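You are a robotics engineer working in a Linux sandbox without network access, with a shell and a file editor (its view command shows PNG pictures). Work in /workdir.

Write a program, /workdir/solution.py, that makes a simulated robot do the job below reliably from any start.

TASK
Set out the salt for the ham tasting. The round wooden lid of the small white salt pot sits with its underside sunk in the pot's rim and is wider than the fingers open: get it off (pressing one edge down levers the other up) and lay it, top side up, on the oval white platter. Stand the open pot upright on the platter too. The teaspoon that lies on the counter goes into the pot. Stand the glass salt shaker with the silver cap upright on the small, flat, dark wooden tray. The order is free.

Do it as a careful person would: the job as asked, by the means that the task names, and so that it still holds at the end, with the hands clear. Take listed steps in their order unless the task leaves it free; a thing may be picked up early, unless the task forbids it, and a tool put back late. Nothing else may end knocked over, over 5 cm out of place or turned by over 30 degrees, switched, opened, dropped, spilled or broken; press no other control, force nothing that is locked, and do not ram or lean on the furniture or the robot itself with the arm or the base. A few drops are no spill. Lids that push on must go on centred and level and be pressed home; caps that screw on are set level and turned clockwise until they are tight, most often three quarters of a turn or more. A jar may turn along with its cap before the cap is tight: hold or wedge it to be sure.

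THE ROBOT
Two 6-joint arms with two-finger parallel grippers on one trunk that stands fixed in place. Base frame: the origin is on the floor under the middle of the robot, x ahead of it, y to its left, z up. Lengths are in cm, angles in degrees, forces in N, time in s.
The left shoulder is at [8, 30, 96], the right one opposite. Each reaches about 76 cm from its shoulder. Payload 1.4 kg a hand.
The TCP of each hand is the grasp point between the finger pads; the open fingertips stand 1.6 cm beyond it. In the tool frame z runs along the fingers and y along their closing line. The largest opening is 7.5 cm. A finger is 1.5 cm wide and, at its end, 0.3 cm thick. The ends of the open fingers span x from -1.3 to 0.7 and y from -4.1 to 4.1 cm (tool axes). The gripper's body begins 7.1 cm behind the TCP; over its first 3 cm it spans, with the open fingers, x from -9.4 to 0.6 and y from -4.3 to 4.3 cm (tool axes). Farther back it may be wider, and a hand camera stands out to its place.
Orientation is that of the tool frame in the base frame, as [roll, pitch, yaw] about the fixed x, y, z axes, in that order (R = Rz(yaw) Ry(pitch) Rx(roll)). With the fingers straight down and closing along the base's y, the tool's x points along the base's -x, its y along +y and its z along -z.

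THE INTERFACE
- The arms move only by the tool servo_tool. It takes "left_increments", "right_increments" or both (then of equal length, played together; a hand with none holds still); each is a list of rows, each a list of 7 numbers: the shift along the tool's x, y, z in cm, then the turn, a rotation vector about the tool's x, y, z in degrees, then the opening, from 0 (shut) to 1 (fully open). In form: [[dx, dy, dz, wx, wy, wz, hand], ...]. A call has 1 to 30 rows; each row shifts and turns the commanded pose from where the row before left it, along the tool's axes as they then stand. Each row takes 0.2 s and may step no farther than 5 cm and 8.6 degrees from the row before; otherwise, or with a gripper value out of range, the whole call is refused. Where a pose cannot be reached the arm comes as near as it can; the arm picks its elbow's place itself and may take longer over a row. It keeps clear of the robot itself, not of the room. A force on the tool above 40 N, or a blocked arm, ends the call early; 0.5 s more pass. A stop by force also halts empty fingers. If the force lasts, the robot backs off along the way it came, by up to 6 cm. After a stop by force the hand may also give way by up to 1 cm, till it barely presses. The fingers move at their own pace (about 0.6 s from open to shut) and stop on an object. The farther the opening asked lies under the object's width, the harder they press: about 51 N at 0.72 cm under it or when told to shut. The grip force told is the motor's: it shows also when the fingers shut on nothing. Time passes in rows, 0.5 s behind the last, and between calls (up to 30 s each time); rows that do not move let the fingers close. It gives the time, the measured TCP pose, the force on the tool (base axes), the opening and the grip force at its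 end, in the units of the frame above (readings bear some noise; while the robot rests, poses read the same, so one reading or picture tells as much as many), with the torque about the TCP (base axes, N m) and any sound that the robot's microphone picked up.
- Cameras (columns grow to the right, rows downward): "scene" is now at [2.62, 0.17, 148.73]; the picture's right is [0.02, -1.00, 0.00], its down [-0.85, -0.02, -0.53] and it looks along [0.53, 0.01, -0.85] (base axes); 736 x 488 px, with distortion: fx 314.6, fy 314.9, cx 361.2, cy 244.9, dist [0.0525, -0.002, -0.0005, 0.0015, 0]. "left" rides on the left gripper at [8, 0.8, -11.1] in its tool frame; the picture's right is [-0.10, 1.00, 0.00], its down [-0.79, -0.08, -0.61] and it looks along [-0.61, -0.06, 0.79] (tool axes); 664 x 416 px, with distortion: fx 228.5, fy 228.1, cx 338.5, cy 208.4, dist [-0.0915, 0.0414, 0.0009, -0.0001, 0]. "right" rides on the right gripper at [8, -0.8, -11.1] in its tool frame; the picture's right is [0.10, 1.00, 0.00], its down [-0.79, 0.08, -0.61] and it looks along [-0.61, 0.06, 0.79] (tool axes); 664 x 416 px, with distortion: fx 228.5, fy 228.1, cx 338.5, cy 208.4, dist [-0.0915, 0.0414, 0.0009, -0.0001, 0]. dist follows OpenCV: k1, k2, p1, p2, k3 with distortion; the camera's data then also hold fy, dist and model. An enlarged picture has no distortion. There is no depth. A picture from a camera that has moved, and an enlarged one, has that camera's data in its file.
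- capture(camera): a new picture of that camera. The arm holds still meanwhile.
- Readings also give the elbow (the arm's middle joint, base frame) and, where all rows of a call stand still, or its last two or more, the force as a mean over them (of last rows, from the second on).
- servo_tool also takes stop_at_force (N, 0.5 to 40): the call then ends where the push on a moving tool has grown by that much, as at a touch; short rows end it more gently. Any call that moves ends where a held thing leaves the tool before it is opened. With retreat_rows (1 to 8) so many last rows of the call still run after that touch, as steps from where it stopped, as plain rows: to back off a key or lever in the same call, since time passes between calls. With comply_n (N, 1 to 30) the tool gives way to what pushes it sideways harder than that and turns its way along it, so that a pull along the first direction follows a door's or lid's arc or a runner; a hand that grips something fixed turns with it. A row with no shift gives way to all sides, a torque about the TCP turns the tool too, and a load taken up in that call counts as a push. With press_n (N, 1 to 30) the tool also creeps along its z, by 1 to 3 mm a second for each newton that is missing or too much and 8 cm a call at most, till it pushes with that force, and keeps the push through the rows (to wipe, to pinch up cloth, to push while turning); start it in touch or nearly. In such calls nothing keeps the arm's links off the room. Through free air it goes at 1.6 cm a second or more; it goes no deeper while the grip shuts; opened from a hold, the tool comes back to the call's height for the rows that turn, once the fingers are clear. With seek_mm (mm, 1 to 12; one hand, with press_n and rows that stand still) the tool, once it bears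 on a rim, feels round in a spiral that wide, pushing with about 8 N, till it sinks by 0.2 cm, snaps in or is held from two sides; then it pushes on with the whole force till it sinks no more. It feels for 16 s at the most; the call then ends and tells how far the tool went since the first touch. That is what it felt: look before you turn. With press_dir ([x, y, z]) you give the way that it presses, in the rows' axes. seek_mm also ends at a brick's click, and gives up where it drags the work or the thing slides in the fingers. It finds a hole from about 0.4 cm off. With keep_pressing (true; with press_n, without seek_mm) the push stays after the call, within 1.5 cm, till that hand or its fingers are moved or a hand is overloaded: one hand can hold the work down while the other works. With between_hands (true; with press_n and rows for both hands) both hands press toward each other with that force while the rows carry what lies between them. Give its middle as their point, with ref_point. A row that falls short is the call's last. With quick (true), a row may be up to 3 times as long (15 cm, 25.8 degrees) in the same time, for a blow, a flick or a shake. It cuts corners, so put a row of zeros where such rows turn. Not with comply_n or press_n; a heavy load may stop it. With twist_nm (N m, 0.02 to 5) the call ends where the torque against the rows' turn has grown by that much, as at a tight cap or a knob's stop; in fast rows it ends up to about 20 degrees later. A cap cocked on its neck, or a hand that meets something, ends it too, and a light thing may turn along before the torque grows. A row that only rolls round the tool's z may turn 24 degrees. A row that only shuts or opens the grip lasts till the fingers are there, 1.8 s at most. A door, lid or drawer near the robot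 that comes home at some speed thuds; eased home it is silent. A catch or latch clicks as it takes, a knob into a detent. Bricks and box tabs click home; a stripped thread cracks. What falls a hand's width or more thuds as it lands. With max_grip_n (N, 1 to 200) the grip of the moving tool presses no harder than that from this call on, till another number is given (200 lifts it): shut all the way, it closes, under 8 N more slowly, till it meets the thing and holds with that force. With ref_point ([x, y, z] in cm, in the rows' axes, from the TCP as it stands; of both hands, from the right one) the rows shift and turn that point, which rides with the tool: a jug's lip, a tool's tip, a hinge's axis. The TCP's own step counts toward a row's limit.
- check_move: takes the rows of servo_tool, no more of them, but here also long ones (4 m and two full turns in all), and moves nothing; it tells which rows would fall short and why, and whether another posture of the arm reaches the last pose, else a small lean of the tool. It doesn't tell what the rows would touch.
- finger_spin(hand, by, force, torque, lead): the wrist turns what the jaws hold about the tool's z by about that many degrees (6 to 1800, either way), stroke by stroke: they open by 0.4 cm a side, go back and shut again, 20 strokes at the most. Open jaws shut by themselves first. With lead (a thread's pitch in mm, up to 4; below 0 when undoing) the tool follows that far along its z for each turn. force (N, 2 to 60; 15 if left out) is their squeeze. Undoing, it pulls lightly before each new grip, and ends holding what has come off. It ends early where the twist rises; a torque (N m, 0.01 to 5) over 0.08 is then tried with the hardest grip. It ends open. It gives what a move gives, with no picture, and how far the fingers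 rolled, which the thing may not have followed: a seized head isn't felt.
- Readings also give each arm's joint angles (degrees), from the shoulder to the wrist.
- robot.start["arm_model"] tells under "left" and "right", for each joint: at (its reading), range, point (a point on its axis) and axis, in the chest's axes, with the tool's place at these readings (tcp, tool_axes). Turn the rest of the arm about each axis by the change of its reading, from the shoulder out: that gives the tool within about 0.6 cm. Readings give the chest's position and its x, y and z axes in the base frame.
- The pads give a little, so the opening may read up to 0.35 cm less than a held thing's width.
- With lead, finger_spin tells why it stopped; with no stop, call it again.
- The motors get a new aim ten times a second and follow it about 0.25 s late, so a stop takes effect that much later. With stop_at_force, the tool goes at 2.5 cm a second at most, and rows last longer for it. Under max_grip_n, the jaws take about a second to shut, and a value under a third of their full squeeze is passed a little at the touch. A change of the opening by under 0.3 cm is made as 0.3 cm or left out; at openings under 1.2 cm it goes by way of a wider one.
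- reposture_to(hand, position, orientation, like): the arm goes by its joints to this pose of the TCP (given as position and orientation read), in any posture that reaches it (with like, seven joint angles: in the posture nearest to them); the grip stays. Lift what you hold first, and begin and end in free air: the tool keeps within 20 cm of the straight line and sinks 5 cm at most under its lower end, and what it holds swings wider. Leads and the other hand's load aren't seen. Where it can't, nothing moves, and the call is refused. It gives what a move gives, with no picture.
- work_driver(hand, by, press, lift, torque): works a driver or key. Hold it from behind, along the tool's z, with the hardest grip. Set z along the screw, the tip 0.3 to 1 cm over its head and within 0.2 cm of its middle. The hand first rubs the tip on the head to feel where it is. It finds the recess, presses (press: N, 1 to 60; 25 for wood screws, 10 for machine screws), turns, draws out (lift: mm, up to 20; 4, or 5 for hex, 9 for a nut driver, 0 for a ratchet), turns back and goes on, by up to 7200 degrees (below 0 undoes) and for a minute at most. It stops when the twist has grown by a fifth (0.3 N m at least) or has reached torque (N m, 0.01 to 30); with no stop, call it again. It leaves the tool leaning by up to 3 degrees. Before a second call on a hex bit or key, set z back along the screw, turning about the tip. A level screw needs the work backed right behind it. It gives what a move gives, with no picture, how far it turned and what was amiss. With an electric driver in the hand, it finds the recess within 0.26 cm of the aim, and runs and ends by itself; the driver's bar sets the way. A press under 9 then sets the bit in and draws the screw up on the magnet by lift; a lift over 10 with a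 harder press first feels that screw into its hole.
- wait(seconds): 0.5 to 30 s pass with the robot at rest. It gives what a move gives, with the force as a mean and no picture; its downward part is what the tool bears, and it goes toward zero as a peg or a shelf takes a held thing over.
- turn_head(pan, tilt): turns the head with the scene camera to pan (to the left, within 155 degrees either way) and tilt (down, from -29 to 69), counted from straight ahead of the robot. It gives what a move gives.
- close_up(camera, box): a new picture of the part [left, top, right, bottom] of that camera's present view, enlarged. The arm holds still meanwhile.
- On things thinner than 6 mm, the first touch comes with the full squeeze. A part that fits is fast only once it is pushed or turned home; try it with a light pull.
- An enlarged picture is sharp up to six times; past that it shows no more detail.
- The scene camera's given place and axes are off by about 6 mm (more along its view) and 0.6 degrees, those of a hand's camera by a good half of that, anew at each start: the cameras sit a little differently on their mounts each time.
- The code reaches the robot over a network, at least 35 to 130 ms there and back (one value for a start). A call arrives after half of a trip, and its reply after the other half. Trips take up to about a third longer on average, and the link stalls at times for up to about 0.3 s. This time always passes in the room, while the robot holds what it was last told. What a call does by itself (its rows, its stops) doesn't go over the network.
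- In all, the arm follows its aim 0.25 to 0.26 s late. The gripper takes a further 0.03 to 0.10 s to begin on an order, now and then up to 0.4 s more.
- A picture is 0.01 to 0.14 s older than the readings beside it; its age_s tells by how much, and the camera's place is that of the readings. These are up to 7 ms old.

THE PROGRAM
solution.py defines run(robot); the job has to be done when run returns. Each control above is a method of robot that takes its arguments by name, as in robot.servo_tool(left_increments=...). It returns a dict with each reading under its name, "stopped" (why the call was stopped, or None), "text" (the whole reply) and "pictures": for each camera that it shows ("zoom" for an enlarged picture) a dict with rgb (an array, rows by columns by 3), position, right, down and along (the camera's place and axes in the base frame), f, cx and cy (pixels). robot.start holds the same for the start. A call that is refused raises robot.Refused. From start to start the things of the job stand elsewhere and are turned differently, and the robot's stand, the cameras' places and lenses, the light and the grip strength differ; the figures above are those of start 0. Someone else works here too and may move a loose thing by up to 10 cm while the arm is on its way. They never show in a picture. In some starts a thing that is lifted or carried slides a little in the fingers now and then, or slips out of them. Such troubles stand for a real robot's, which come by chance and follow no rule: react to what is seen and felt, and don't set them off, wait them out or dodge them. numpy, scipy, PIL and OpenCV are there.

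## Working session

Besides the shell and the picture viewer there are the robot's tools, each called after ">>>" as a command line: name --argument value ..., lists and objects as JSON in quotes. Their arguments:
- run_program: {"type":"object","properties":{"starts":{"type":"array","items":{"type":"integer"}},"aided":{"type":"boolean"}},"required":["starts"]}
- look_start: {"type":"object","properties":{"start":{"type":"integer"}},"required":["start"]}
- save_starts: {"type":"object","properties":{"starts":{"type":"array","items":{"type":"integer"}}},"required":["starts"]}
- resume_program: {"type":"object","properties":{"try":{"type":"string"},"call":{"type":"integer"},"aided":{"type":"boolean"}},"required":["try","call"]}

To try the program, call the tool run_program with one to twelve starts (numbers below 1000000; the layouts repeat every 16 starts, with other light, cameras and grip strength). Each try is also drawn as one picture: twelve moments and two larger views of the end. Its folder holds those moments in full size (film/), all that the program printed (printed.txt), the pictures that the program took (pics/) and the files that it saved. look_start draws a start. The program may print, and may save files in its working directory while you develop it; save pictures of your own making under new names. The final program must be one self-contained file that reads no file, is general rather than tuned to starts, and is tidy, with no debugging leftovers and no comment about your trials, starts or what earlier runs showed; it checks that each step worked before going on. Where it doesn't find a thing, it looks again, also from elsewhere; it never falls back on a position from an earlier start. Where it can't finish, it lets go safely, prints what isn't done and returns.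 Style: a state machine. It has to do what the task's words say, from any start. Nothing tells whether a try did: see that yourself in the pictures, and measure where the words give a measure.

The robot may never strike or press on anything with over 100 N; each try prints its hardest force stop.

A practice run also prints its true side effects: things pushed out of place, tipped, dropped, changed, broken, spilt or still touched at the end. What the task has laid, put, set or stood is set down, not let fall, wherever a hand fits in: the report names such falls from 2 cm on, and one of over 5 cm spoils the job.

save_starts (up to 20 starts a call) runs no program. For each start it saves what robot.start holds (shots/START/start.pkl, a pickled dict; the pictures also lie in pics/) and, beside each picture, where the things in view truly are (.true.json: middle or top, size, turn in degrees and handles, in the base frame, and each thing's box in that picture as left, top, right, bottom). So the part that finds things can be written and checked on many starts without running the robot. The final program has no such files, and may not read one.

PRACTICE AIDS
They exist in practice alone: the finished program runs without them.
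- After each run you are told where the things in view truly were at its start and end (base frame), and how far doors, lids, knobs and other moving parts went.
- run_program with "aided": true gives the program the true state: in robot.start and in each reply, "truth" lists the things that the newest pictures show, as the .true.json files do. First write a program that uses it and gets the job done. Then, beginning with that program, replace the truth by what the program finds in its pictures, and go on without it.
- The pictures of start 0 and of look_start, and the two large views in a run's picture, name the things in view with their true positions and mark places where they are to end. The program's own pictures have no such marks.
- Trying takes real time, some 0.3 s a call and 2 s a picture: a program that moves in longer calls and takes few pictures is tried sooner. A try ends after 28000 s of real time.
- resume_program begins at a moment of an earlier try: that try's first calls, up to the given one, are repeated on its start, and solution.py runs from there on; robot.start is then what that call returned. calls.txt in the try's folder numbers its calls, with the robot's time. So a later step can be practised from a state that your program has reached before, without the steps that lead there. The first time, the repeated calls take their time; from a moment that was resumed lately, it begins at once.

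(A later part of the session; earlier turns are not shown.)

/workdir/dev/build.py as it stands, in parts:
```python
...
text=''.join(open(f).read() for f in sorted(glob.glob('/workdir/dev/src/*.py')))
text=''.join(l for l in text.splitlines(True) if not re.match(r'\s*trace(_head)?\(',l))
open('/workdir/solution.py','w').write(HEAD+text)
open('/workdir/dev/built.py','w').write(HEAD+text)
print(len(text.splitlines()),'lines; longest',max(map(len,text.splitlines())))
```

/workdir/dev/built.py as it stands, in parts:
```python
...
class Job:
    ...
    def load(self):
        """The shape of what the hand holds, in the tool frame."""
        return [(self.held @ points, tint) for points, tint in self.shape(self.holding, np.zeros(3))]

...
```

>>> run_program --starts '[124,125,126,127,128,129,130,131,132,133,134,135]'

```text
start 124: the program ran to its end; ended at 289 s after 173 calls; force stops 0; side effects: none; picture: runs/040_start124/film.png
truly, at the start (base frame, cm): salt bowl lid middle [50.0, 28.2, 96.4], turned -90.0 degrees; serving platter middle [69.5, 11.2, 91.4], turned -90.0 degrees; teaspoon middle [45.8, 11.1, 90.7], turned 64.0 degrees; salt bowl middle [50.0, 28.2, 93.0], turned -90.0 degrees; salt shaker middle [43.6, -14.0, 96.1], turned -13.0 degrees; mill tray middle [63.5, -15.2, 90.4], turned -15.0 degrees; salt shaker cap middle [43.6, -14.0, 102.6], turned -13.0 degrees
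truly, at the end (base frame, cm): salt bowl lid middle [69.2, 3.5, 91.7], turned -110.0 degrees; serving platter middle [69.4, 11.3, 91.4], turned -89.0 degrees; teaspoon middle [71.1, 13.9, 95.6], turned 130.0 degrees; salt bowl middle [68.9, 16.6, 93.6], turned -140.0 degrees; salt shaker middle [63.2, -15.3, 97.0], turned -21.0 degrees; mill tray middle [63.5, -15.2, 90.4], turned -15.0 degrees; hob four zone key middle [45.8, 63.8, 90.6], slid to -0.0 (shut 0.0, open 0.2); hob three zone key middle [45.8, 67.8, 90.6], slid to -0.0 (shut 0.0, open 0.2); hob two zone key middle [45.8, 71.8, 90.6], slid to -0.0 (shut 0.0, open 0.2)
truly, parts that move: hob four zone key slides from 0 (shut) to 2 (open) mm: -0 at the start, -0 to -0 on the way, -0 at the end; hob three zone key slides from 0 (shut) to 2 (open) mm: -0 at the start, -0 to -0 on the way, -0 at the end; hob two zone key slides from 0 (shut) to 2 (open) mm: -0 at the start, -0 to -0 on the way, -0 at the end; linen top drawer slides from 0 (shut) to 410 (open) mm: 0 at the start, 0 to 0 on the way, 0 at the end
The salt is set out.

start 125: the program ran to its end; ended at 328 s after 198 calls; force stops 0; side effects: none; picture: runs/040_start125/film.png
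truly, at the start (base frame, cm): salt bowl lid middle [50.0, 9.9, 96.4], turned -90.0 degrees; serving platter middle [69.5, -7.1, 91.4], turned -90.0 degrees; teaspoon middle [45.4, -2.8, 90.7], turned -21.0 degrees; salt bowl middle [50.0, 9.9, 93.0], turned -90.0 degrees; salt shaker middle [43.1, -12.7, 96.1], turned -23.0 degrees; mill tray middle [46.8, -25.9, 90.4], turned 98.0 degrees; salt shaker cap middle [43.1, -12.7, 102.6], turned -23.0 degrees
truly, at the end (base frame, cm): salt bowl lid middle [70.3, 0.2, 91.7], turned -122.0 degrees; serving platter middle [69.5, -7.1, 91.4], turned -90.0 degrees; teaspoon middle [69.6, -9.0, 95.6], turned -115.0 degrees; salt bowl middle [68.3, -11.9, 93.6], turned -117.0 degrees; salt shaker middle [47.5, -25.5, 97.0], turned -40.0 degrees; mill tray middle [46.8, -25.9, 90.4], turned 98.0 degrees; salt shaker cap middle [47.5, -25.5, 103.5], turned -40.0 degrees
truly, parts that move: hob four zone key slides from 0 (shut) to 2 (open) mm: -0 at the start, -0 to -0 on the way, -0 at the end; hob three zone key slides from 0 (shut) to 2 (open) mm: -0 at the start, -0 to -0 on the way, -0 at the end; hob two zone key slides from 0 (shut) to 2 (open) mm: -0 at the start, -0 to -0 on the way, -0 at the end; hob one zone key slides from 0 (shut) to 2 (open) mm: -0 at the start, -0 to -0 on the way, -0 at the end; linen top drawer slides from 0 (shut) to 410 (open) mm: 0 at the start, 0 to 0 on the way, 0 at the end
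take_spoon: the spoon is not where it was seen
The salt is set out.

start 126: the program ran to its end; ended at 310 s after 193 calls; force stops 0; side effects: none; picture: runs/040_start126/film.png
truly, at the start (base frame, cm): salt bowl lid middle [50.0, -1.0, 96.4], turned -90.0 degrees; serving platter middle [69.5, -18.0, 91.4], turned -90.0 degrees; teaspoon middle [47.5, -18.0, 90.7], turned 78.0 degrees; salt bowl middle [50.0, -1.0, 93.0], turned -90.0 degrees; salt shaker middle [42.9, -31.4, 96.1], turned 7.0 degrees; mill tray middle [45.3, -47.4, 90.4], turned 61.0 degrees; hob four zone key middle [45.8, 33.8, 90.6], slid to -0.0 (shut 0.0, open 0.2); hob one zone key middle [45.8, 45.8, 90.6], slid to -0.0 (shut 0.0, open 0.2); hob plus key middle [45.8, 51.8, 90.6], slid to -0.0 (shut 0.0, open 0.2); hob minus key middle [45.8, 55.8, 90.6], slid to -0.0 (shut 0.0, open 0.2); hob top drawer middle [59.3, 47.0, 71.1], slid to 0.0 (shut 0.0, open 41.0); linen top drawer middle [56.9, -28.5, 58.0], slid to 0.0 (shut 0.0, open 41.0)
truly, at the end (base frame, cm): salt bowl lid middle [70.8, -10.5, 91.8], turned -107.0 degrees; serving platter middle [69.5, -18.0, 91.4], turned -90.0 degrees; teaspoon middle [69.5, -21.7, 95.5], turned -128.0 degrees; salt bowl middle [67.8, -23.9, 93.6], turned -81.0 degrees; salt shaker middle [45.6, -47.5, 97.0], turned -16.0 degrees; mill tray middle [45.3, -47.4, 90.4], turned 61.0 degrees; salt shaker cap middle [45.6, -47.5, 103.5], turned -16.0 degrees; hob one zone key middle [45.8, 45.8, 90.6], slid to -0.0 (shut 0.0, open 0.2); hob plus key middle [45.8, 51.8, 90.6], slid to -0.0 (shut 0.0, open 0.2); hob two zone key middle [45.8, 41.8, 90.6], slid to -0.0 (shut 0.0, open 0.2); hob minus key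 middle [45.8, 55.8, 90.6], slid to -0.0 (shut 0.0, open 0.2); hob three zone key middle [45.8, 37.8, 90.6], slid to -0.0 (shut 0.0, open 0.2); hob power key middle [45.8, 59.8, 90.6], slid to -0.0 (shut 0.0, open 0.2); hob four zone key middle [45.8, 33.8, 90.6], slid to -0.0 (shut 0.0, open 0.2)
truly, parts that move: hob four zone key slides from 0 (shut) to 2 (open) mm: -0 at the start, -0 to -0 on the way, -0 at the end; hob one zone key slides from 0 (shut) to 2 (open) mm: -0 at the start, -0 to -0 on the way, -0 at the end; hob plus key slides from 0 (shut) to 2 (open) mm: -0 at the start, -0 to -0 on the way, -0 at the end; hob minus key slides from 0 (shut) to 2 (open) mm: -0 at the start, -0 to -0 on the way, -0 at the end; hob top drawer slides from 0 (shut) to 410 (open) mm: 0 at the start, 0 to 0 on the way, 0 at the end; linen top drawer slides from 0 (shut) to 410 (open) mm: 0 at the start, 0 to 0 on the way, 0 at the end; hob two zone key slides from 0 (shut) to 2 (open) mm: -0 at the start, -0 to -0 on the way, -0 at the end; hob three zone key slides from 0 (shut) to 2 (open) mm: -0 at the start, -0 to -0 on the way, -0 at the end
The salt is set out.

start 127: the program ran to its end; ended at 272 s after 176 calls; force stops 0; side effects: none; picture: runs/040_start127/film.png
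truly, at the start (base frame, cm): salt bowl lid middle [50.0, 32.7, 96.4], turned -90.0 degrees; serving platter middle [69.5, 15.7, 91.4], turned -90.0 degrees; teaspoon middle [48.9, 15.5, 90.7], turned 64.0 degrees; salt bowl middle [50.0, 32.7, 93.0], turned -90.0 degrees; salt shaker middle [47.1, -1.6, 96.1], turned 76.0 degrees; mill tray middle [58.0, -7.3, 90.4], turned 0.0 degrees; hob four zone key middle [45.8, 83.8, 90.6], slid to -0.0 (shut 0.0, open 0.2); hob three zone key middle [45.8, 87.8, 90.6], slid to -0.0 (shut 0.0, open 0.2); salt shaker cap middle [47.1, -1.6, 102.6], turned 76.0 degrees; hob two zone key middle [45.8, 91.8, 90.6], slid to -0.0 (shut 0.0, open 0.2); hob one zone key middle [45.8, 95.8, 90.6], slid to -0.0 (shut 0.0, open 0.2); sink cupboard door middle [41.3, -39.0, 46.4], turned to 0.0 degrees (shut 0.0, open 100.0)
truly, at the end (base frame, cm): salt bowl lid middle [69.0, 8.3, 91.7], turned -112.0 degrees; serving platter middle [69.5, 15.7, 91.4], turned -90.0 degrees; teaspoon middle [70.2, 19.4, 95.5], turned 126.0 degrees; salt bowl middle [68.5, 21.5, 93.6], turned -141.0 degrees; salt shaker middle [58.3, -6.9, 97.0], turned 66.0 degrees; mill tray middle [58.0, -7.3, 90.4], turned 0.0 degrees
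truly, parts that move: hob four zone key slides from 0 (shut) to 2 (open) mm: -0 at the start, -0 to -0 on the way, -0 at the end; hob three zone key slides from 0 (shut) to 2 (open) mm: -0 at the start, -0 to -0 on the way, -0 at the end; hob two zone key slides from 0 (shut) to 2 (open) mm: -0 at the start, -0 to -0 on the way, -0 at the end; hob one zone key slides from 0 (shut) to 2 (open) mm: -0 at the start, -0 to -0 on the way, -0 at the end; sink cupboard door turns from 0 (shut) to 100 (open) degrees: 0 at the start, 0 to 0 on the way, 0 at the end; linen top drawer slides from 0 (shut) to 410 (open) mm: 0 at the start, 0 to 0 on the way, 0 at the end
The salt is set out.

start 128: the program ran to its end; ended at 304 s after 180 calls; force stops 0; side effects: none; picture: runs/040_start128/film.png
truly, at the start (base frame, cm): salt bowl lid middle [50.0, 27.6, 96.4], turned -90.0 degrees; serving platter middle [69.5, 10.6, 91.4], turned -90.0 degrees; teaspoon middle [44.4, 5.5, 90.7], turned -119.0 degrees; salt bowl middle [50.0, 27.6, 93.0], turned -90.0 degrees; salt shaker middle [44.8, -12.3, 96.1], turned -1.0 degrees; mill tray middle [50.5, -24.0, 90.4], turned 7.0 degrees; salt shaker cap middle [44.8, -12.3, 102.6], turned -1.0 degrees
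truly, at the end (base frame, cm): salt bowl lid middle [69.1, 3.1, 91.7], turned -109.0 degrees; serving platter middle [69.4, 10.8, 91.4], turned -88.0 degrees; teaspoon middle [70.6, 17.5, 95.5], turned -153.0 degrees; salt bowl middle [68.3, 16.1, 93.6], turned -143.0 degrees; salt shaker middle [51.0, -24.0, 97.0], turned -19.0 degrees; mill tray middle [50.5, -24.0, 90.4], turned 7.0 degrees; hob four zone key middle [45.8, 63.8, 90.6], slid to -0.0 (shut 0.0, open 0.2); hob three zone key middle [45.8, 67.8, 90.6], slid to -0.0 (shut 0.0, open 0.2); hob two zone key middle [45.8, 71.8, 90.6], slid to -0.0 (shut 0.0, open 0.2); salt shaker cap middle [51.0, -24.0, 103.5], turned -19.0 degrees; hob one zone key middle [45.8, 75.8, 90.6], slid to -0.0 (shut 0.0, open 0.2)
truly, parts that move: hob one zone key slides from 0 (shut) to 2 (open) mm: -0 at the start, -0 to -0 on the way, -0 at the end; hob four zone key slides from 0 (shut) to 2 (open) mm: -0 at the start, -0 to -0 on the way, -0 at the end; hob three zone key slides from 0 (shut) to 2 (open) mm: -0 at the start, -0 to -0 on the way, -0 at the end; hob two zone key slides from 0 (shut) to 2 (open) mm: -0 at the start, -0 to -0 on the way, -0 at the end; linen top drawer slides from 0 (shut) to 410 (open) mm: 0 at the start, 0 to 0 on the way, 0 at the end
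take_spoon: the spoon is not where it was seen
The salt is set out.

start 129: the program ran to its end; ended at 281 s after 182 calls; force stops 0; side effects: none; picture: runs/040_start129/film.png
truly, at the start (base frame, cm): salt bowl lid middle [50.0, 34.8, 96.4], turned -90.0 degrees; serving platter middle [69.5, 17.8, 91.4], turned -90.0 degrees; teaspoon middle [46.4, 15.5, 90.7], turned 93.0 degrees; salt bowl middle [50.0, 34.8, 93.0], turned -90.0 degrees; salt shaker middle [47.8, 3.4, 96.1], turned 53.0 degrees; mill tray middle [49.4, -15.9, 90.4], turned -46.0 degrees; hob four zone key middle [45.8, 73.8, 90.6], slid to -0.0 (shut 0.0, open 0.2); hob three zone key middle [45.8, 77.8, 90.6], slid to -0.0 (shut 0.0, open 0.2); hob two zone key middle [45.8, 81.8, 90.6], slid to -0.0 (shut 0.0, open 0.2); hob one zone key middle [45.8, 85.8, 90.6], slid to -0.0 (shut 0.0, open 0.2); hob plus key middle [45.8, 91.8, 90.6], slid to -0.0 (shut 0.0, open 0.2); salt shaker cap middle [47.8, 3.4, 102.6], turned 53.0 degrees
truly, at the end (base frame, cm): salt bowl lid middle [68.5, 11.1, 91.7], turned -116.0 degrees; serving platter middle [69.5, 17.8, 91.4], turned -90.0 degrees; teaspoon middle [70.7, 21.0, 95.5], turned 123.0 degrees; salt bowl middle [69.0, 23.3, 93.6], turned -148.0 degrees; salt shaker middle [50.0, -15.7, 97.0], turned 32.0 degrees; mill tray middle [49.4, -15.9, 90.4], turned -46.0 degrees; hob four zone key middle [45.8, 73.8, 90.6], slid to -0.0 (shut 0.0, open 0.2); hob three zone key middle [45.8, 77.8, 90.6], slid to -0.0 (shut 0.0, open 0.2)
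truly, parts that move: hob four zone key slides from 0 (shut) to 2 (open) mm: -0 at the start, -0 to -0 on the way, -0 at the end; hob three zone key slides from 0 (shut) to 2 (open) mm: -0 at the start, -0 to -0 on the way, -0 at the end; hob two zone key slides from 0 (shut) to 2 (open) mm: -0 at the start, -0 to -0 on the way, -0 at the end; hob one zone key slides from 0 (shut) to 2 (open) mm: -0 at the start, -0 to -0 on the way, -0 at the end; hob plus key slides from 0 (shut) to 2 (open) mm: -0 at the start, -0 to -0 on the way, -0 at the end; linen top drawer slides from 0 (shut) to 410 (open) mm: 0 at the start, 0 to 0 on the way, 0 at the end
The salt is set out.

start 130: the program ran to its end; ended at 289 s after 179 calls; force stops 0; side effects: none; picture: runs/040_start130/film.png
truly, at the start (base frame, cm): salt bowl lid middle [41.9, 17.0, 96.4], turned -90.0 degrees; serving platter middle [61.4, 0.0, 91.4], turned -90.0 degrees; teaspoon middle [39.1, -1.6, 90.7], turned -59.0 degrees; salt bowl middle [41.9, 17.0, 93.0], turned -90.0 degrees; salt shaker middle [45.1, -14.2, 96.1], turned -83.0 degrees; mill tray middle [51.8, -29.4, 90.4], turned -128.0 degrees; hob four zone key middle [40.8, 58.8, 90.6], slid to -0.0 (shut 0.0, open 0.2); hob three zone key middle [40.8, 62.8, 90.6], slid to -0.0 (shut 0.0, open 0.2); salt shaker cap middle [45.1, -14.2, 102.6], turned -83.0 degrees
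truly, at the end (base frame, cm): salt bowl lid middle [61.0, -7.2, 91.7], turned -99.0 degrees; serving platter middle [61.3, 0.1, 91.4], turned -89.0 degrees; teaspoon middle [63.3, 6.7, 95.5], turned -143.0 degrees; salt bowl middle [61.0, 5.2, 93.6], turned -113.0 degrees; salt shaker middle [52.2, -29.7, 97.0], turned -104.0 degrees; mill tray middle [51.8, -29.4, 90.4], turned -128.0 degrees; salt shaker cap middle [52.2, -29.7, 103.5], turned -104.0 degrees
truly, parts that move: hob four zone key slides from 0 (shut) to 2 (open) mm: -0 at the start, -0 to -0 on the way, -0 at the end; hob three zone key slides from 0 (shut) to 2 (open) mm: -0 at the start, -0 to -0 on the way, -0 at the end; hob two zone key slides from 0 (shut) to 2 (open) mm: -0 at the start, -0 to -0 on the way, -0 at the end; hob one zone key slides from 0 (shut) to 2 (open) mm: -0 at the start, -0 to -0 on the way, -0 at the end; hob plus key slides from 0 (shut) to 2 (open) mm: -0 at the start, -0 to -0 on the way, -0 at the end; hob minus key slides from 0 (shut) to 2 (open) mm: -0 at the start, -0 to -0 on the way, -0 at the end; linen top drawer slides from 0 (shut) to 410 (open) mm: 0 at the start, 0 to 0 on the way, 0 at the end
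The salt is set out.

start 131: the program ran to its end; ended at 320 s after 194 calls; force stops 0; side effects: none; picture: runs/040_start131/film.png
truly, at the start (base frame, cm): salt bowl lid middle [50.0, 4.2, 96.4], turned -90.0 degrees; serving platter middle [69.5, -12.8, 91.4], turned -90.0 degrees; teaspoon middle [44.6, -7.1, 90.7], turned 13.0 degrees; salt bowl middle [50.0, 4.2, 93.0], turned -90.0 degrees; salt shaker middle [52.5, -22.2, 96.1], turned 124.0 degrees; mill tray middle [47.9, -34.8, 90.4], turned -81.0 degrees; salt shaker cap middle [52.5, -22.2, 102.6], turned 124.0 degrees; hob four zone key middle [45.8, 53.8, 90.6], slid to -0.0 (shut 0.0, open 0.2); hob three zone key middle [45.8, 57.8, 90.6], slid to -0.0 (shut 0.0, open 0.2)
truly, at the end (base frame, cm): salt bowl lid middle [70.8, -5.0, 91.8], turned -106.0 degrees; serving platter middle [69.5, -12.8, 91.4], turned -90.0 degrees; teaspoon middle [69.5, -15.0, 95.6], turned -104.0 degrees; salt bowl middle [68.4, -18.0, 93.6], turned -136.0 degrees; salt shaker middle [48.4, -34.7, 97.0], turned 109.0 degrees; mill tray middle [47.9, -34.8, 90.4], turned -81.0 degrees; hob four zone key middle [45.8, 53.8, 90.6], slid to -0.0 (shut 0.0, open 0.2); salt shaker cap middle [48.4, -34.7, 103.5], turned 109.0 degrees
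truly, parts that move: hob four zone key slides from 0 (shut) to 2 (open) mm: -0 at the start, -0 to -0 on the way, -0 at the end; hob three zone key slides from 0 (shut) to 2 (open) mm: -0 at the start, -0 to -0 on the way, -0 at the end; hob two zone key slides from 0 (shut) to 2 (open) mm: -0 at the start, -0 to -0 on the way, -0 at the end; hob one zone key slides from 0 (shut) to 2 (open) mm: -0 at the start, -0 to -0 on the way, -0 at the end; hob plus key slides from 0 (shut) to 2 (open) mm: -0 at the start, -0 to -0 on the way, -0 at the end; hob minus key slides from 0 (shut) to 2 (open) mm: -0 at the start, -0 to -0 on the way, -0 at the end; linen top drawer slides from 0 (shut) to 410 (open) mm: 0 at the start, 0 to 0 on the way, 0 at the end
take_spoon: the spoon is not where it was seen
The salt is set out.

start 132: the program ran to its end; ended at 415 s after 254 calls; force stops 0; side effects: none; picture: runs/040_start132/film.png
truly, at the start (base frame, cm): salt bowl lid middle [45.0, 13.1, 96.4], turned -90.0 degrees; serving platter middle [64.5, -3.9, 91.4], turned -90.0 degrees; teaspoon middle [39.9, -2.2, 90.7], turned 35.0 degrees; salt bowl middle [45.0, 13.1, 93.0], turned -90.0 degrees; salt shaker middle [39.4, -12.8, 96.1], turned -5.0 degrees; mill tray middle [50.1, -33.4, 90.4], turned 34.0 degrees; hob three zone key middle [40.8, 52.8, 90.6], slid to -0.0 (shut 0.0, open 0.2); hob two zone key middle [40.8, 56.8, 90.6], slid to -0.0 (shut 0.0, open 0.2); salt shaker cap middle [39.4, -12.8, 102.6], turned -5.0 degrees; hob top drawer middle [54.3, 62.0, 71.1], slid to 0.0 (shut 0.0, open 41.0)
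truly, at the end (base frame, cm): salt bowl lid middle [64.2, 3.4, 91.7], turned -75.0 degrees; serving platter middle [64.5, -3.9, 91.4], turned -90.0 degrees; teaspoon middle [62.5, -11.6, 95.4], turned 77.0 degrees; salt bowl middle [63.1, -9.1, 93.6], turned -98.0 degrees; salt shaker middle [49.9, -33.3, 97.0], turned -35.0 degrees; mill tray middle [50.1, -33.4, 90.4], turned 34.0 degrees; hob four zone key middle [40.8, 48.8, 90.6], slid to -0.0 (shut 0.0, open 0.2); hob three zone key middle [40.8, 52.8, 90.6], slid to -0.0 (shut 0.0, open 0.2); hob two zone key middle [40.8, 56.8, 90.6], slid to -0.0 (shut 0.0, open 0.2); hob one zone key middle [40.8, 60.8, 90.6], slid to -0.0 (shut 0.0, open 0.2); salt shaker cap middle [49.9, -33.3, 103.5], turned -35.0 degrees
truly, parts that move: hob three zone key slides from 0 (shut) to 2 (open) mm: -0 at the start, -0 to -0 on the way, -0 at the end; hob two zone key slides from 0 (shut) to 2 (open) mm: -0 at the start, -0 to -0 on the way, -0 at the end; hob top drawer slides from 0 (shut) to 410 (open) mm: 0 at the start, 0 to 0 on the way, 0 at the end; hob four zone key slides from 0 (shut) to 2 (open) mm: -0 at the start, -0 to -0 on the way, -0 at the end; hob one zone key slides from 0 (shut) to 2 (open) mm: -0 at the start, -0 to -0 on the way, -0 at the end; hob plus key slides from 0 (shut) to 2 (open) mm: -0 at the start, -0 to -0 on the way, -0 at the end; hob minus key slides from 0 (shut) to 2 (open) mm: -0 at the start, -0 to -0 on the way, -0 at the end; hob power key slides from 0 (shut) to 2 (open) mm: -0 at the start, -0 to -0 on the way, -0 at the end
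take_spoon: the left arm stopped: stopped in row 4 (left hand): the held thing left the tool; the commanded pose is now the measured one
take_spoon: the spoon is not in the fingers
The salt is set out.

start 133: the program ran to its end; ended at 283 s after 182 calls; force stops 0; side effects: none; picture: runs/040_start133/film.png
truly, at the start (base frame, cm): salt bowl lid middle [46.9, 32.0, 96.4], turned -90.0 degrees; serving platter middle [66.4, 15.0, 91.4], turned -90.0 degrees; teaspoon middle [45.7, 18.5, 90.7], turned -135.0 degrees; salt bowl middle [46.9, 32.0, 93.0], turned -90.0 degrees; salt shaker middle [45.0, 3.3, 96.1], turned 64.0 degrees; mill tray middle [57.1, -14.3, 90.4], turned -18.0 degrees; hob four zone key middle [45.8, 73.8, 90.6], slid to -0.0 (shut 0.0, open 0.2); hob three zone key middle [45.8, 77.8, 90.6], slid to -0.0 (shut 0.0, open 0.2); hob two zone key middle [45.8, 81.8, 90.6], slid to -0.0 (shut 0.0, open 0.2); hob one zone key middle [45.8, 85.8, 90.6], slid to -0.0 (shut 0.0, open 0.2); hob plus key middle [45.8, 91.8, 90.6], slid to -0.0 (shut 0.0, open 0.2); salt shaker cap middle [45.0, 3.3, 102.6], turned 64.0 degrees; hob minus key middle [45.8, 95.8, 90.6], slid to -0.0 (shut 0.0, open 0.2); hob power key middle [45.8, 99.8, 90.6], slid to -0.0 (shut 0.0, open 0.2)
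truly, at the end (base frame, cm): salt bowl lid middle [66.5, 7.3, 91.7], turned -118.0 degrees; serving platter middle [66.4, 15.1, 91.4], turned -89.0 degrees; teaspoon middle [66.6, 19.3, 95.4], turned 170.0 degrees; salt bowl middle [64.4, 19.7, 93.6], turned -100.0 degrees; salt shaker middle [57.7, -14.1, 97.0], turned 40.0 degrees; mill tray middle [57.1, -14.3, 90.4], turned -18.0 degrees; hob four zone key middle [45.8, 73.8, 90.6], slid to -0.0 (shut 0.0, open 0.2)
truly, parts that move: hob four zone key slides from 0 (shut) to 2 (open) mm: -0 at the start, -0 to -0 on the way, -0 at the end; hob three zone key slides from 0 (shut) to 2 (open) mm: -0 at the start, -0 to -0 on the way, -0 at the end; hob two zone key slides from 0 (shut) to 2 (open) mm: -0 at the start, -0 to -0 on the way, -0 at the end; hob one zone key slides from 0 (shut) to 2 (open) mm: -0 at the start, -0 to -0 on the way, -0 at the end; hob plus key slides from 0 (shut) to 2 (open) mm: -0 at the start, -0 to -0 on the way, -0 at the end; hob minus key slides from 0 (shut) to 2 (open) mm: -0 at the start, -0 to -0 on the way, -0 at the end; hob power key slides from 0 (shut) to 2 (open) mm: -0 at the start, -0 to -0 on the way, -0 at the end; linen top drawer slides from 0 (shut) to 410 (open) mm: 0 at the start, 0 to 0 on the way, 0 at the end
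The salt is set out.

start 134: the program ran to its end; ended at 268 s after 173 calls; force stops 0; side effects: none; picture: runs/040_start134/film.png
truly, at the start (base frame, cm): salt bowl lid middle [45.6, 12.0, 96.4], turned -90.0 degrees; serving platter middle [65.1, -5.0, 91.4], turned -90.0 degrees; teaspoon middle [46.8, -6.9, 90.7], turned -77.0 degrees; salt bowl middle [45.6, 12.0, 93.0], turned -90.0 degrees; salt shaker middle [42.4, -26.2, 96.1], turned 138.0 degrees; mill tray middle [57.9, -30.8, 90.4], turned 165.0 degrees; salt shaker cap middle [42.4, -26.2, 102.6], turned 138.0 degrees; hob four zone key middle [45.8, 53.8, 90.6], slid to -0.0 (shut 0.0, open 0.2); hob three zone key middle [45.8, 57.8, 90.6], slid to -0.0 (shut 0.0, open 0.2)
truly, at the end (base frame, cm): salt bowl lid middle [64.3, 2.3, 91.7], turned -75.0 degrees; serving platter middle [65.1, -5.0, 91.4], turned -90.0 degrees; teaspoon middle [65.7, -8.7, 95.4], turned -142.0 degrees; salt bowl middle [63.7, -10.1, 93.6], turned -115.0 degrees; salt shaker middle [58.4, -31.0, 97.0], turned 132.0 degrees; mill tray middle [57.9, -30.8, 90.4], turned 165.0 degrees; salt shaker cap middle [58.4, -31.0, 103.5], turned 132.0 degrees
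truly, parts that move: hob four zone key slides from 0 (shut) to 2 (open) mm: -0 at the start, -0 to -0 on the way, -0 at the end; hob three zone key slides from 0 (shut) to 2 (open) mm: -0 at the start, -0 to -0 on the way, -0 at the end; hob two zone key slides from 0 (shut) to 2 (open) mm: -0 at the start, -0 to -0 on the way, -0 at the end; hob one zone key slides from 0 (shut) to 2 (open) mm: -0 at the start, -0 to -0 on the way, -0 at the end; hob plus key slides from 0 (shut) to 2 (open) mm: -0 at the start, -0 to -0 on the way, -0 at the end; linen top drawer slides from 0 (shut) to 410 (open) mm: 0 at the start, 0 to 0 on the way, 0 at the end
The salt is set out.

start 135: the program ran to its end; ended at 285 s after 183 calls; force stops 0; side effects: none; picture: runs/040_start135/film.png
truly, at the start (base frame, cm): salt bowl lid middle [43.5, 22.0, 96.4], turned -90.0 degrees; serving platter middle [63.0, 5.0, 91.4], turned -90.0 degrees; teaspoon middle [43.3, 3.9, 90.7], turned -44.0 degrees; salt bowl middle [43.5, 22.0, 93.0], turned -90.0 degrees; salt shaker middle [45.8, -7.6, 96.1], turned 57.0 degrees; mill tray middle [65.2, -22.5, 90.4], turned -1.0 degrees; salt shaker cap middle [45.8, -7.6, 102.6], turned 57.0 degrees; hob four zone key middle [45.8, 63.8, 90.6], slid to -0.0 (shut 0.0, open 0.2)
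truly, at the end (base frame, cm): salt bowl lid middle [62.9, -2.3, 91.7], turned -111.0 degrees; serving platter middle [63.0, 5.0, 91.4], turned -90.0 degrees; teaspoon middle [65.3, 11.6, 95.4], turned -169.0 degrees; salt bowl middle [62.0, 10.6, 93.6], turned -127.0 degrees; salt shaker middle [65.3, -22.3, 97.0], turned 35.0 degrees; mill tray middle [65.2, -22.5, 90.4], turned -2.0 degrees; hob four zone key middle [45.8, 63.8, 90.6], slid to -0.0 (shut 0.0, open 0.2); hob three zone key middle [45.8, 67.8, 90.6], slid to -0.0 (shut 0.0, open 0.2); hob two zone key middle [45.8, 71.8, 90.6], slid to -0.0 (shut 0.0, open 0.2); hob one zone key middle [45.8, 75.8, 90.6], slid to -0.0 (shut 0.0, open 0.2)
truly, parts that move: hob four zone key slides from 0 (shut) to 2 (open) mm: -0 at the start, -0 to -0 on the way, -0 at the end; hob three zone key slides from 0 (shut) to 2 (open) mm: -0 at the start, -0 to -0 on the way, -0 at the end; hob two zone key slides from 0 (shut) to 2 (open) mm: -0 at the start, -0 to -0 on the way, -0 at the end; hob one zone key slides from 0 (shut) to 2 (open) mm: -0 at the start, -0 to -0 on the way, -0 at the end; linen top drawer slides from 0 (shut) to 410 (open) mm: 0 at the start, 0 to 0 on the way, 0 at the end
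The salt is set out.
```

View /workdir/runs/040_start132/film.png

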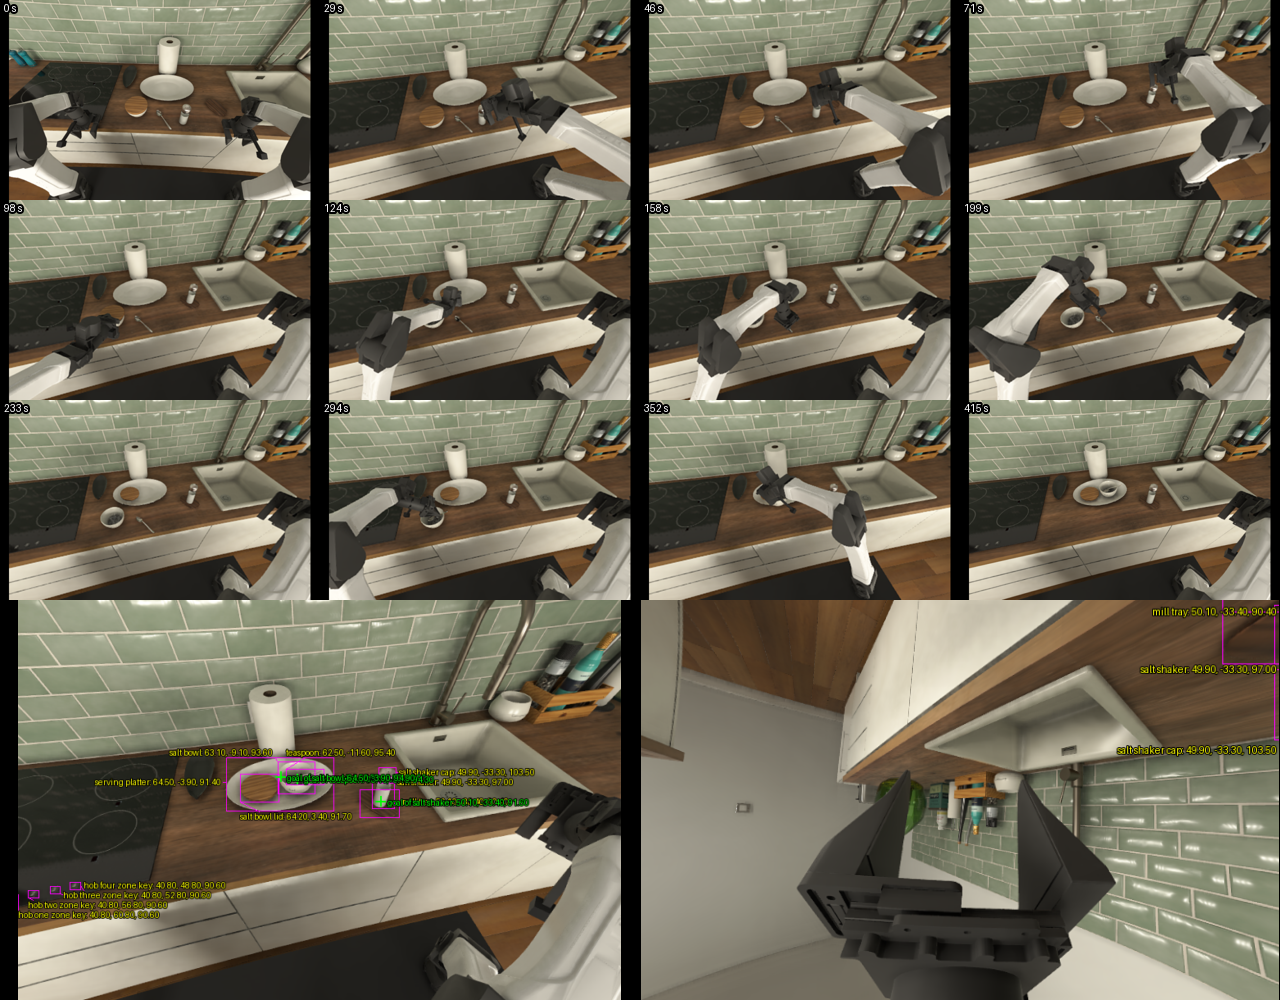

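```bash
cd /workdir/runs; ls 040_start132 040_start132/film; ls 040_start132/pics | tail -8; python -c "
from PIL import Image
import glob
for f in sorted(glob.glob('040_start132/film/*')): print(f, Image.open(f).size)
print(Image.open('040_start132/film.png').size)"
```

```text
040_start132:
calls.txt
film
film.png
pics
printed.txt
solution.py

040_start132/film:
00_0s.png
01_29s.png
02_46s.png
03_71s.png
04_98s.png
05_124s.png
06_158s.png
07_199s.png
08_233s.png
09_294s.png
10_352s.png
11_415s.png
270_right.json
270_right.png
272_right.json
272_right.png
288_zoom.json
288_zoom.png
289_zoom.json
289_zoom.png
040_start132/film/00_0s.png (640, 400)
040_start132/film/01_29s.png (640, 400)
040_start132/film/02_46s.png (640, 400)
040_start132/film/03_71s.png (640, 400)
040_start132/film/04_98s.png (640, 400)
040_start132/film/05_124s.png (640, 400)
040_start132/film/06_158s.png (640, 400)
040_start132/film/07_199s.png (640, 400)
040_start132/film/08_233s.png (640, 400)
040_start132/film/09_294s.png (640, 400)
040_start132/film/10_352s.png (640, 400)
040_start132/film/11_415s.png (640, 400)
(1280, 1000)
```

```bash
cd /workdir/runs; python - <<'E'
from PIL import Image, ImageDraw
import glob
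ds=sorted(glob.glob('040_start*'))
W,H=520,346
M=Image.new('RGB',(3*W,4*H))
for i,d in enumerate(ds):
    z=sorted(glob.glob(d+'/pics/*_zoom.png'))
    im=Image.open(z[-2]).convert('RGB').resize((W,H),Image.LANCZOS)
    ImageDraw.Draw(im).text((4,4),d,fill=(255,255,0))
    M.paste(im,(i%3*W,i//3*H))
M.save('/workdir/dev/ends_040.png')
E
```

```text
(no output)
```

View /workdir/dev/ends_040.png

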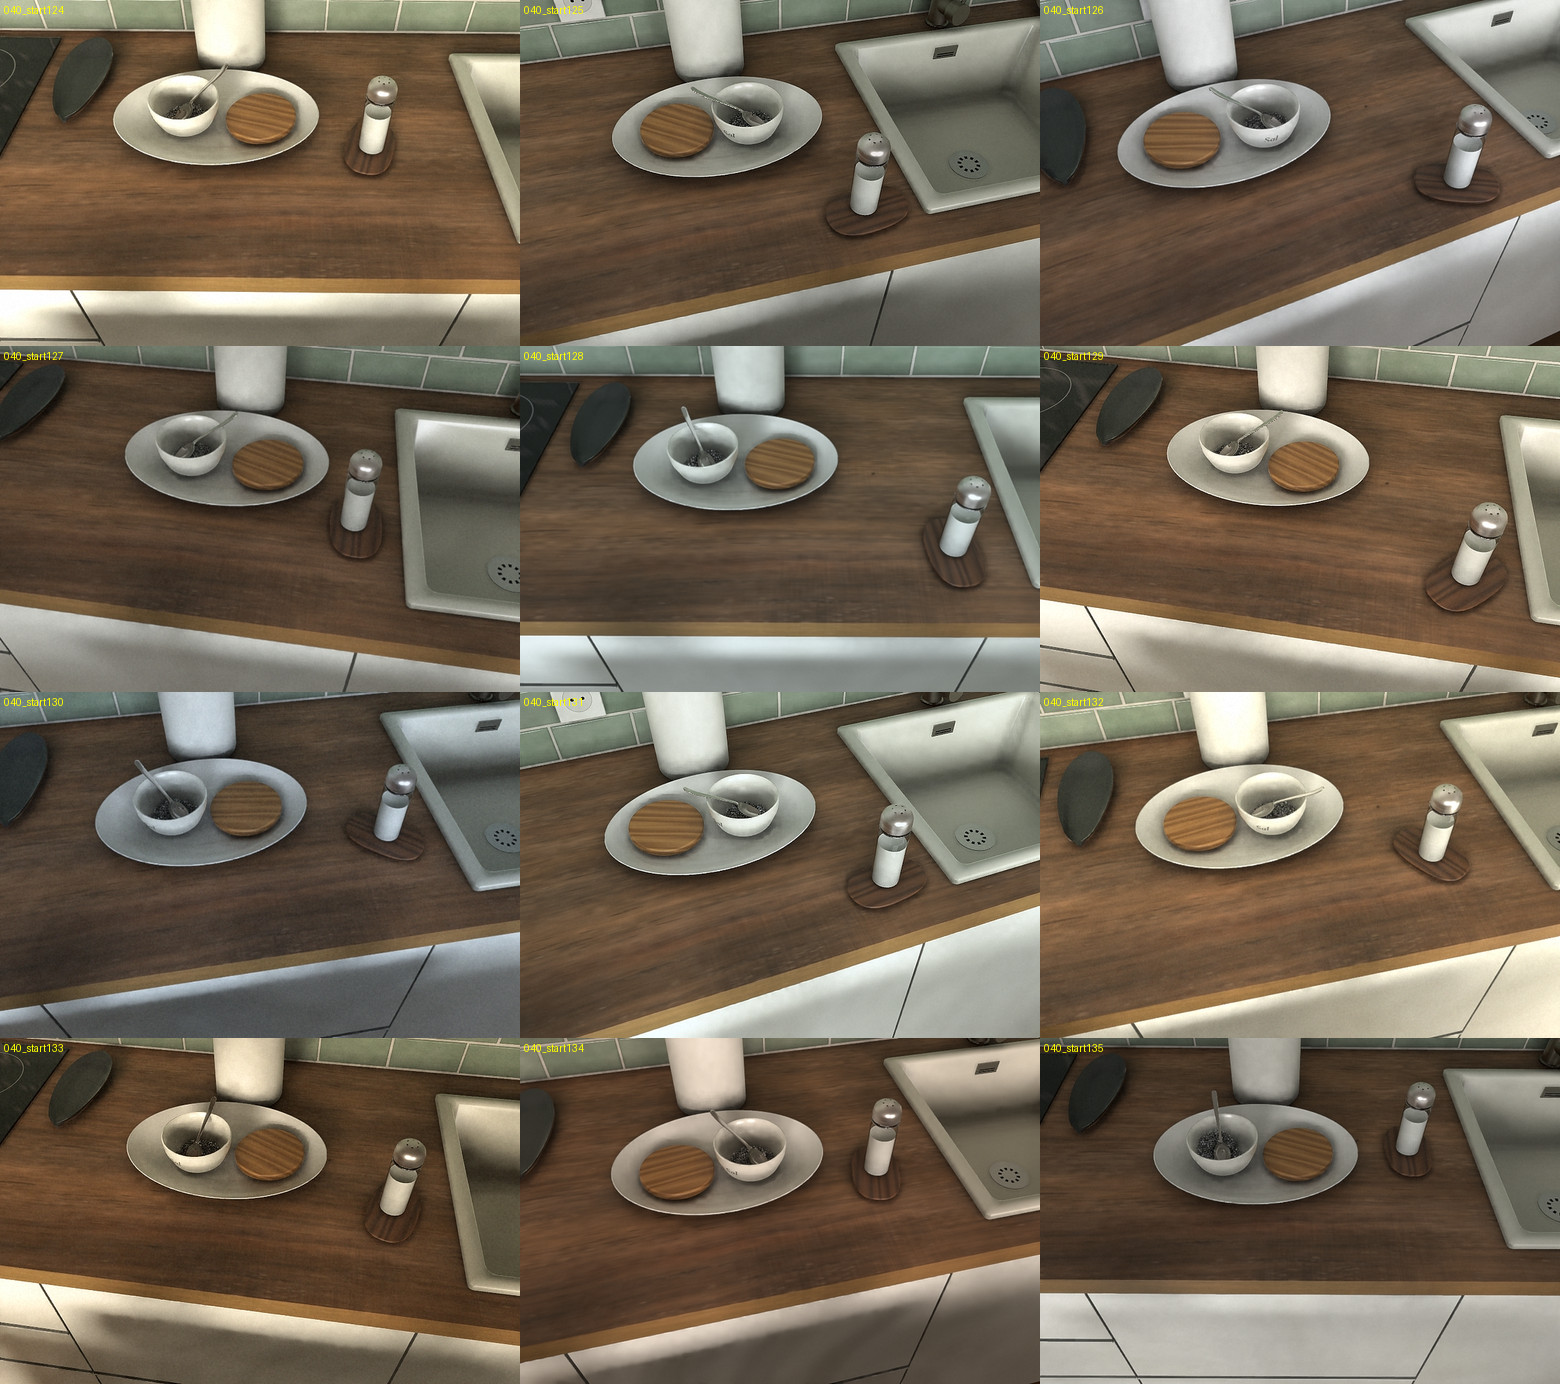

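```bash
cd /workdir/runs; python - <<'E'
from PIL import Image, ImageDraw
import glob,json,os
ds=['040_start125','040_start128','040_start131','040_start132']
W,H=390,260
rows=[]
for d in ds:
    z=sorted(glob.glob(d+'/pics/*_zoom.png'))
    info=[(os.path.basename(f)[:3],round(json.load(open(f[:-4]+'.json')).get('f',json.load(open(f[:-4]+'.json')).get('fx',0)))) for f in z]
    print(d,info)
    fmin=min(i[1] for i in info)
    rows.append([f for f,i in zip(z,info) if i[1]<1.7*fmin][2:6])
M=Image.new('RGB',(4*W,4*H))
for r,row in enumerate(rows):
    for c,f in enumerate(row):
        im=Image.open(f).convert('RGB').resize((W,H),Image.LANCZOS)
        ImageDraw.Draw(im).text((4,4),f,fill=(255,255,0))
        M.paste(im,(c*W,r*H))
M.save('/workdir/dev/moves_040.png')
E
```

```text
040_start125 [('013', 713), ('057', 716), ('106', 713), ('119', 716), ('172', 713), ('173', 1722), ('229', 716), ('230', 2085)]
040_start128 [('011', 698), ('053', 701), ('102', 701), ('115', 701), ('157', 701), ('158', 1759), ('210', 701), ('211', 2043)]
040_start131 [('013', 724), ('055', 724), ('104', 724), ('120', 724), ('168', 724), ('169', 1718), ('225', 724), ('226', 2098)]
040_start132 [('012', 686), ('060', 683), ('106', 683), ('140', 683), ('172', 683), ('223', 683), ('224', 1630), ('288', 683), ('289', 2002)]
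```

View /workdir/dev/moves_040.png

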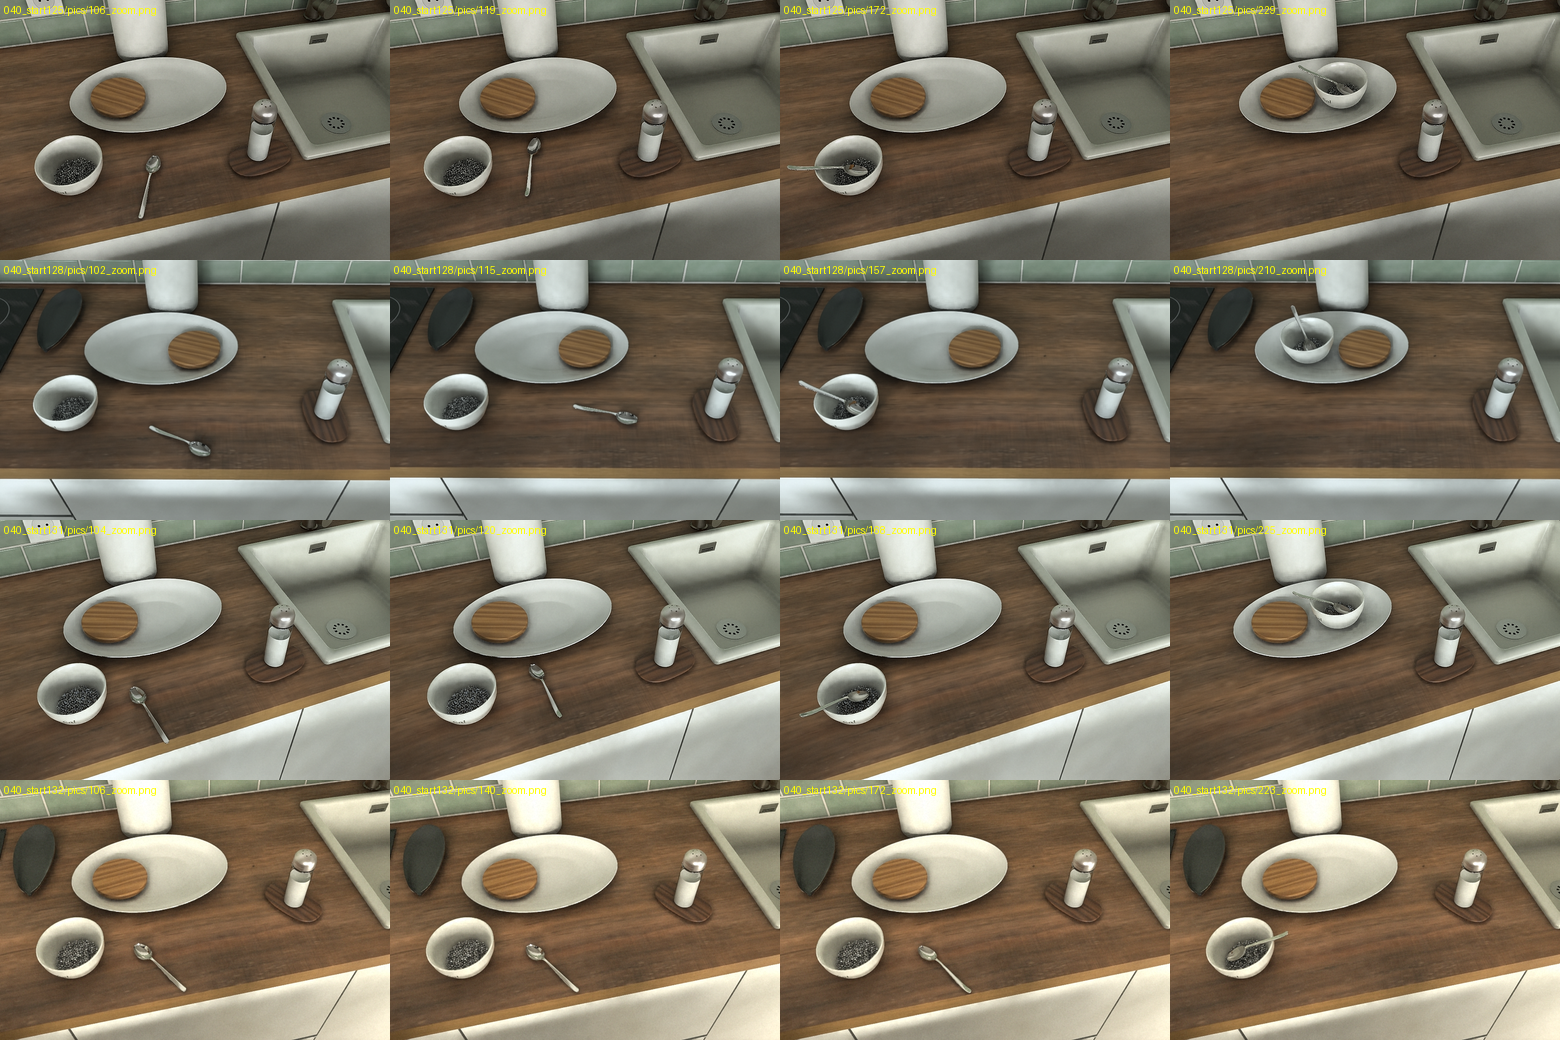

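```bash
cd /workdir/runs; ls 040_start132/pics | grep png | awk -F_ '$1>=106 && $1<=200' | tr '\n' ' '; echo; sed -n 88,160p 040_start132/calls.txt | tr '\n' ';'; echo; cat 033_start116/printed.txt; ls -d *_start{4,20,36,52,68,84,100,116,132} 2>/dev/null; for d in $(ls -d *_start{4,20,36,52,68,84,100} 2>/dev/null); do echo == $d; grep -E '^[a-z_]+:' $d/printed.txt | cut -c1-150; done
```

```text
106_zoom.png 110_left.png 115_left.png 140_zoom.png 144_left.png 149_left.png 166_left.png 172_zoom.png 176_left.png 181_left.png 
88 137.3 s servo_tool;89 137.4 s close_up;90 149.1 s servo_tool;91 151.1 s servo_tool;92 151.2 s capture;93 153.0 s servo_tool;94 153.8 s servo_tool;95 154.6 s servo_tool;96 155.4 s servo_tool;97 155.4 s capture;98 156.9 s servo_tool;99 157.7 s servo_tool;100 158.5 s servo_tool;101 159.2 s servo_tool;102 160.4 s servo_tool;103 161.2 s servo_tool;104 162.4 s servo_tool;105 163.7 s servo_tool;106 164.8 s servo_tool;107 166.0 s servo_tool;108 167.2 s servo_tool;109 168.3 s servo_tool;110 169.5 s servo_tool;111 170.3 s servo_tool;112 172.4 s servo_tool;113 174.6 s servo_tool;114 176.7 s servo_tool;115 179.1 s servo_tool;116 185.7 s servo_tool;117 186.9 s servo_tool;118 186.9 s close_up;119 199.2 s servo_tool;120 200.7 s servo_tool;121 200.8 s capture;122 202.7 s servo_tool;123 203.5 s servo_tool;124 204.3 s servo_tool;125 205.0 s servo_tool;126 205.1 s capture;127 206.6 s servo_tool;128 207.4 s servo_tool;129 208.1 s servo_tool;130 208.9 s servo_tool;131 210.1 s servo_tool;132 210.8 s servo_tool;133 212.0 s servo_tool;134 213.2 s servo_tool;135 214.4 s servo_tool;136 215.7 s servo_tool;137 216.8 s servo_tool;138 217.6 s servo_tool;139 219.8 s servo_tool;140 221.2 s servo_tool;141 221.2 s capture;142 223.4 s servo_tool;143 225.4 s servo_tool;144 232.1 s servo_tool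;145 233.1 s servo_tool;146 233.1 s close_up;147 249.9 s servo_tool;148 251.6 s servo_tool;149 251.7 s capture;150 253.8 s servo_tool;151 254.5 s servo_tool;152 255.3 s servo_tool;153 256.1 s servo_tool;154 256.1 s capture;155 257.7 s servo_tool;156 258.4 s servo_tool;157 259.2 s servo_tool;158 260.0 s servo_tool;159 260.8 s servo_tool;160 261.6 s servo_tool;
dip_spoon: the left arm stopped: stopped in row 5 (left hand): the held thing left the tool; the commanded pose is now the measured one
dip_spoon: the left arm stopped: stopped in row 10 (left hand): the held thing left the tool; the commanded pose is now the measured one
Not done: the spoon is not in the pot
013_start20
019_start36
020_start36
024_start100
028_start52
030_start68
033_start116
034_start116
040_start132
== 013_start20
== 019_start36
take_spoon: the spoon is not where it was seen
take_spoon: the spoon is not in the fingers
take_spoon: the spoon is not in the fingers
put_back: the spoon is not in the fingers
take_spoon: the spoon is not in the fingers
take_spoon: the spoon is not in the fingers
== 020_start36
== 024_start100
take_spoon: the spoon is not where it was seen
== 028_start52
== 030_start68
take_spoon: the left arm stopped: stopped in row 4 (left hand): the held thing left the tool; the commanded pose is now the measured one
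dip_spoon: the left arm stopped: stopped in row 7 (left hand): the held thing left the tool; the commanded pose is now the measured one
take_spoon: the left arm stopped: stopped in row 5 (left hand): the held thing left the tool; the commanded pose is now the measured one
```

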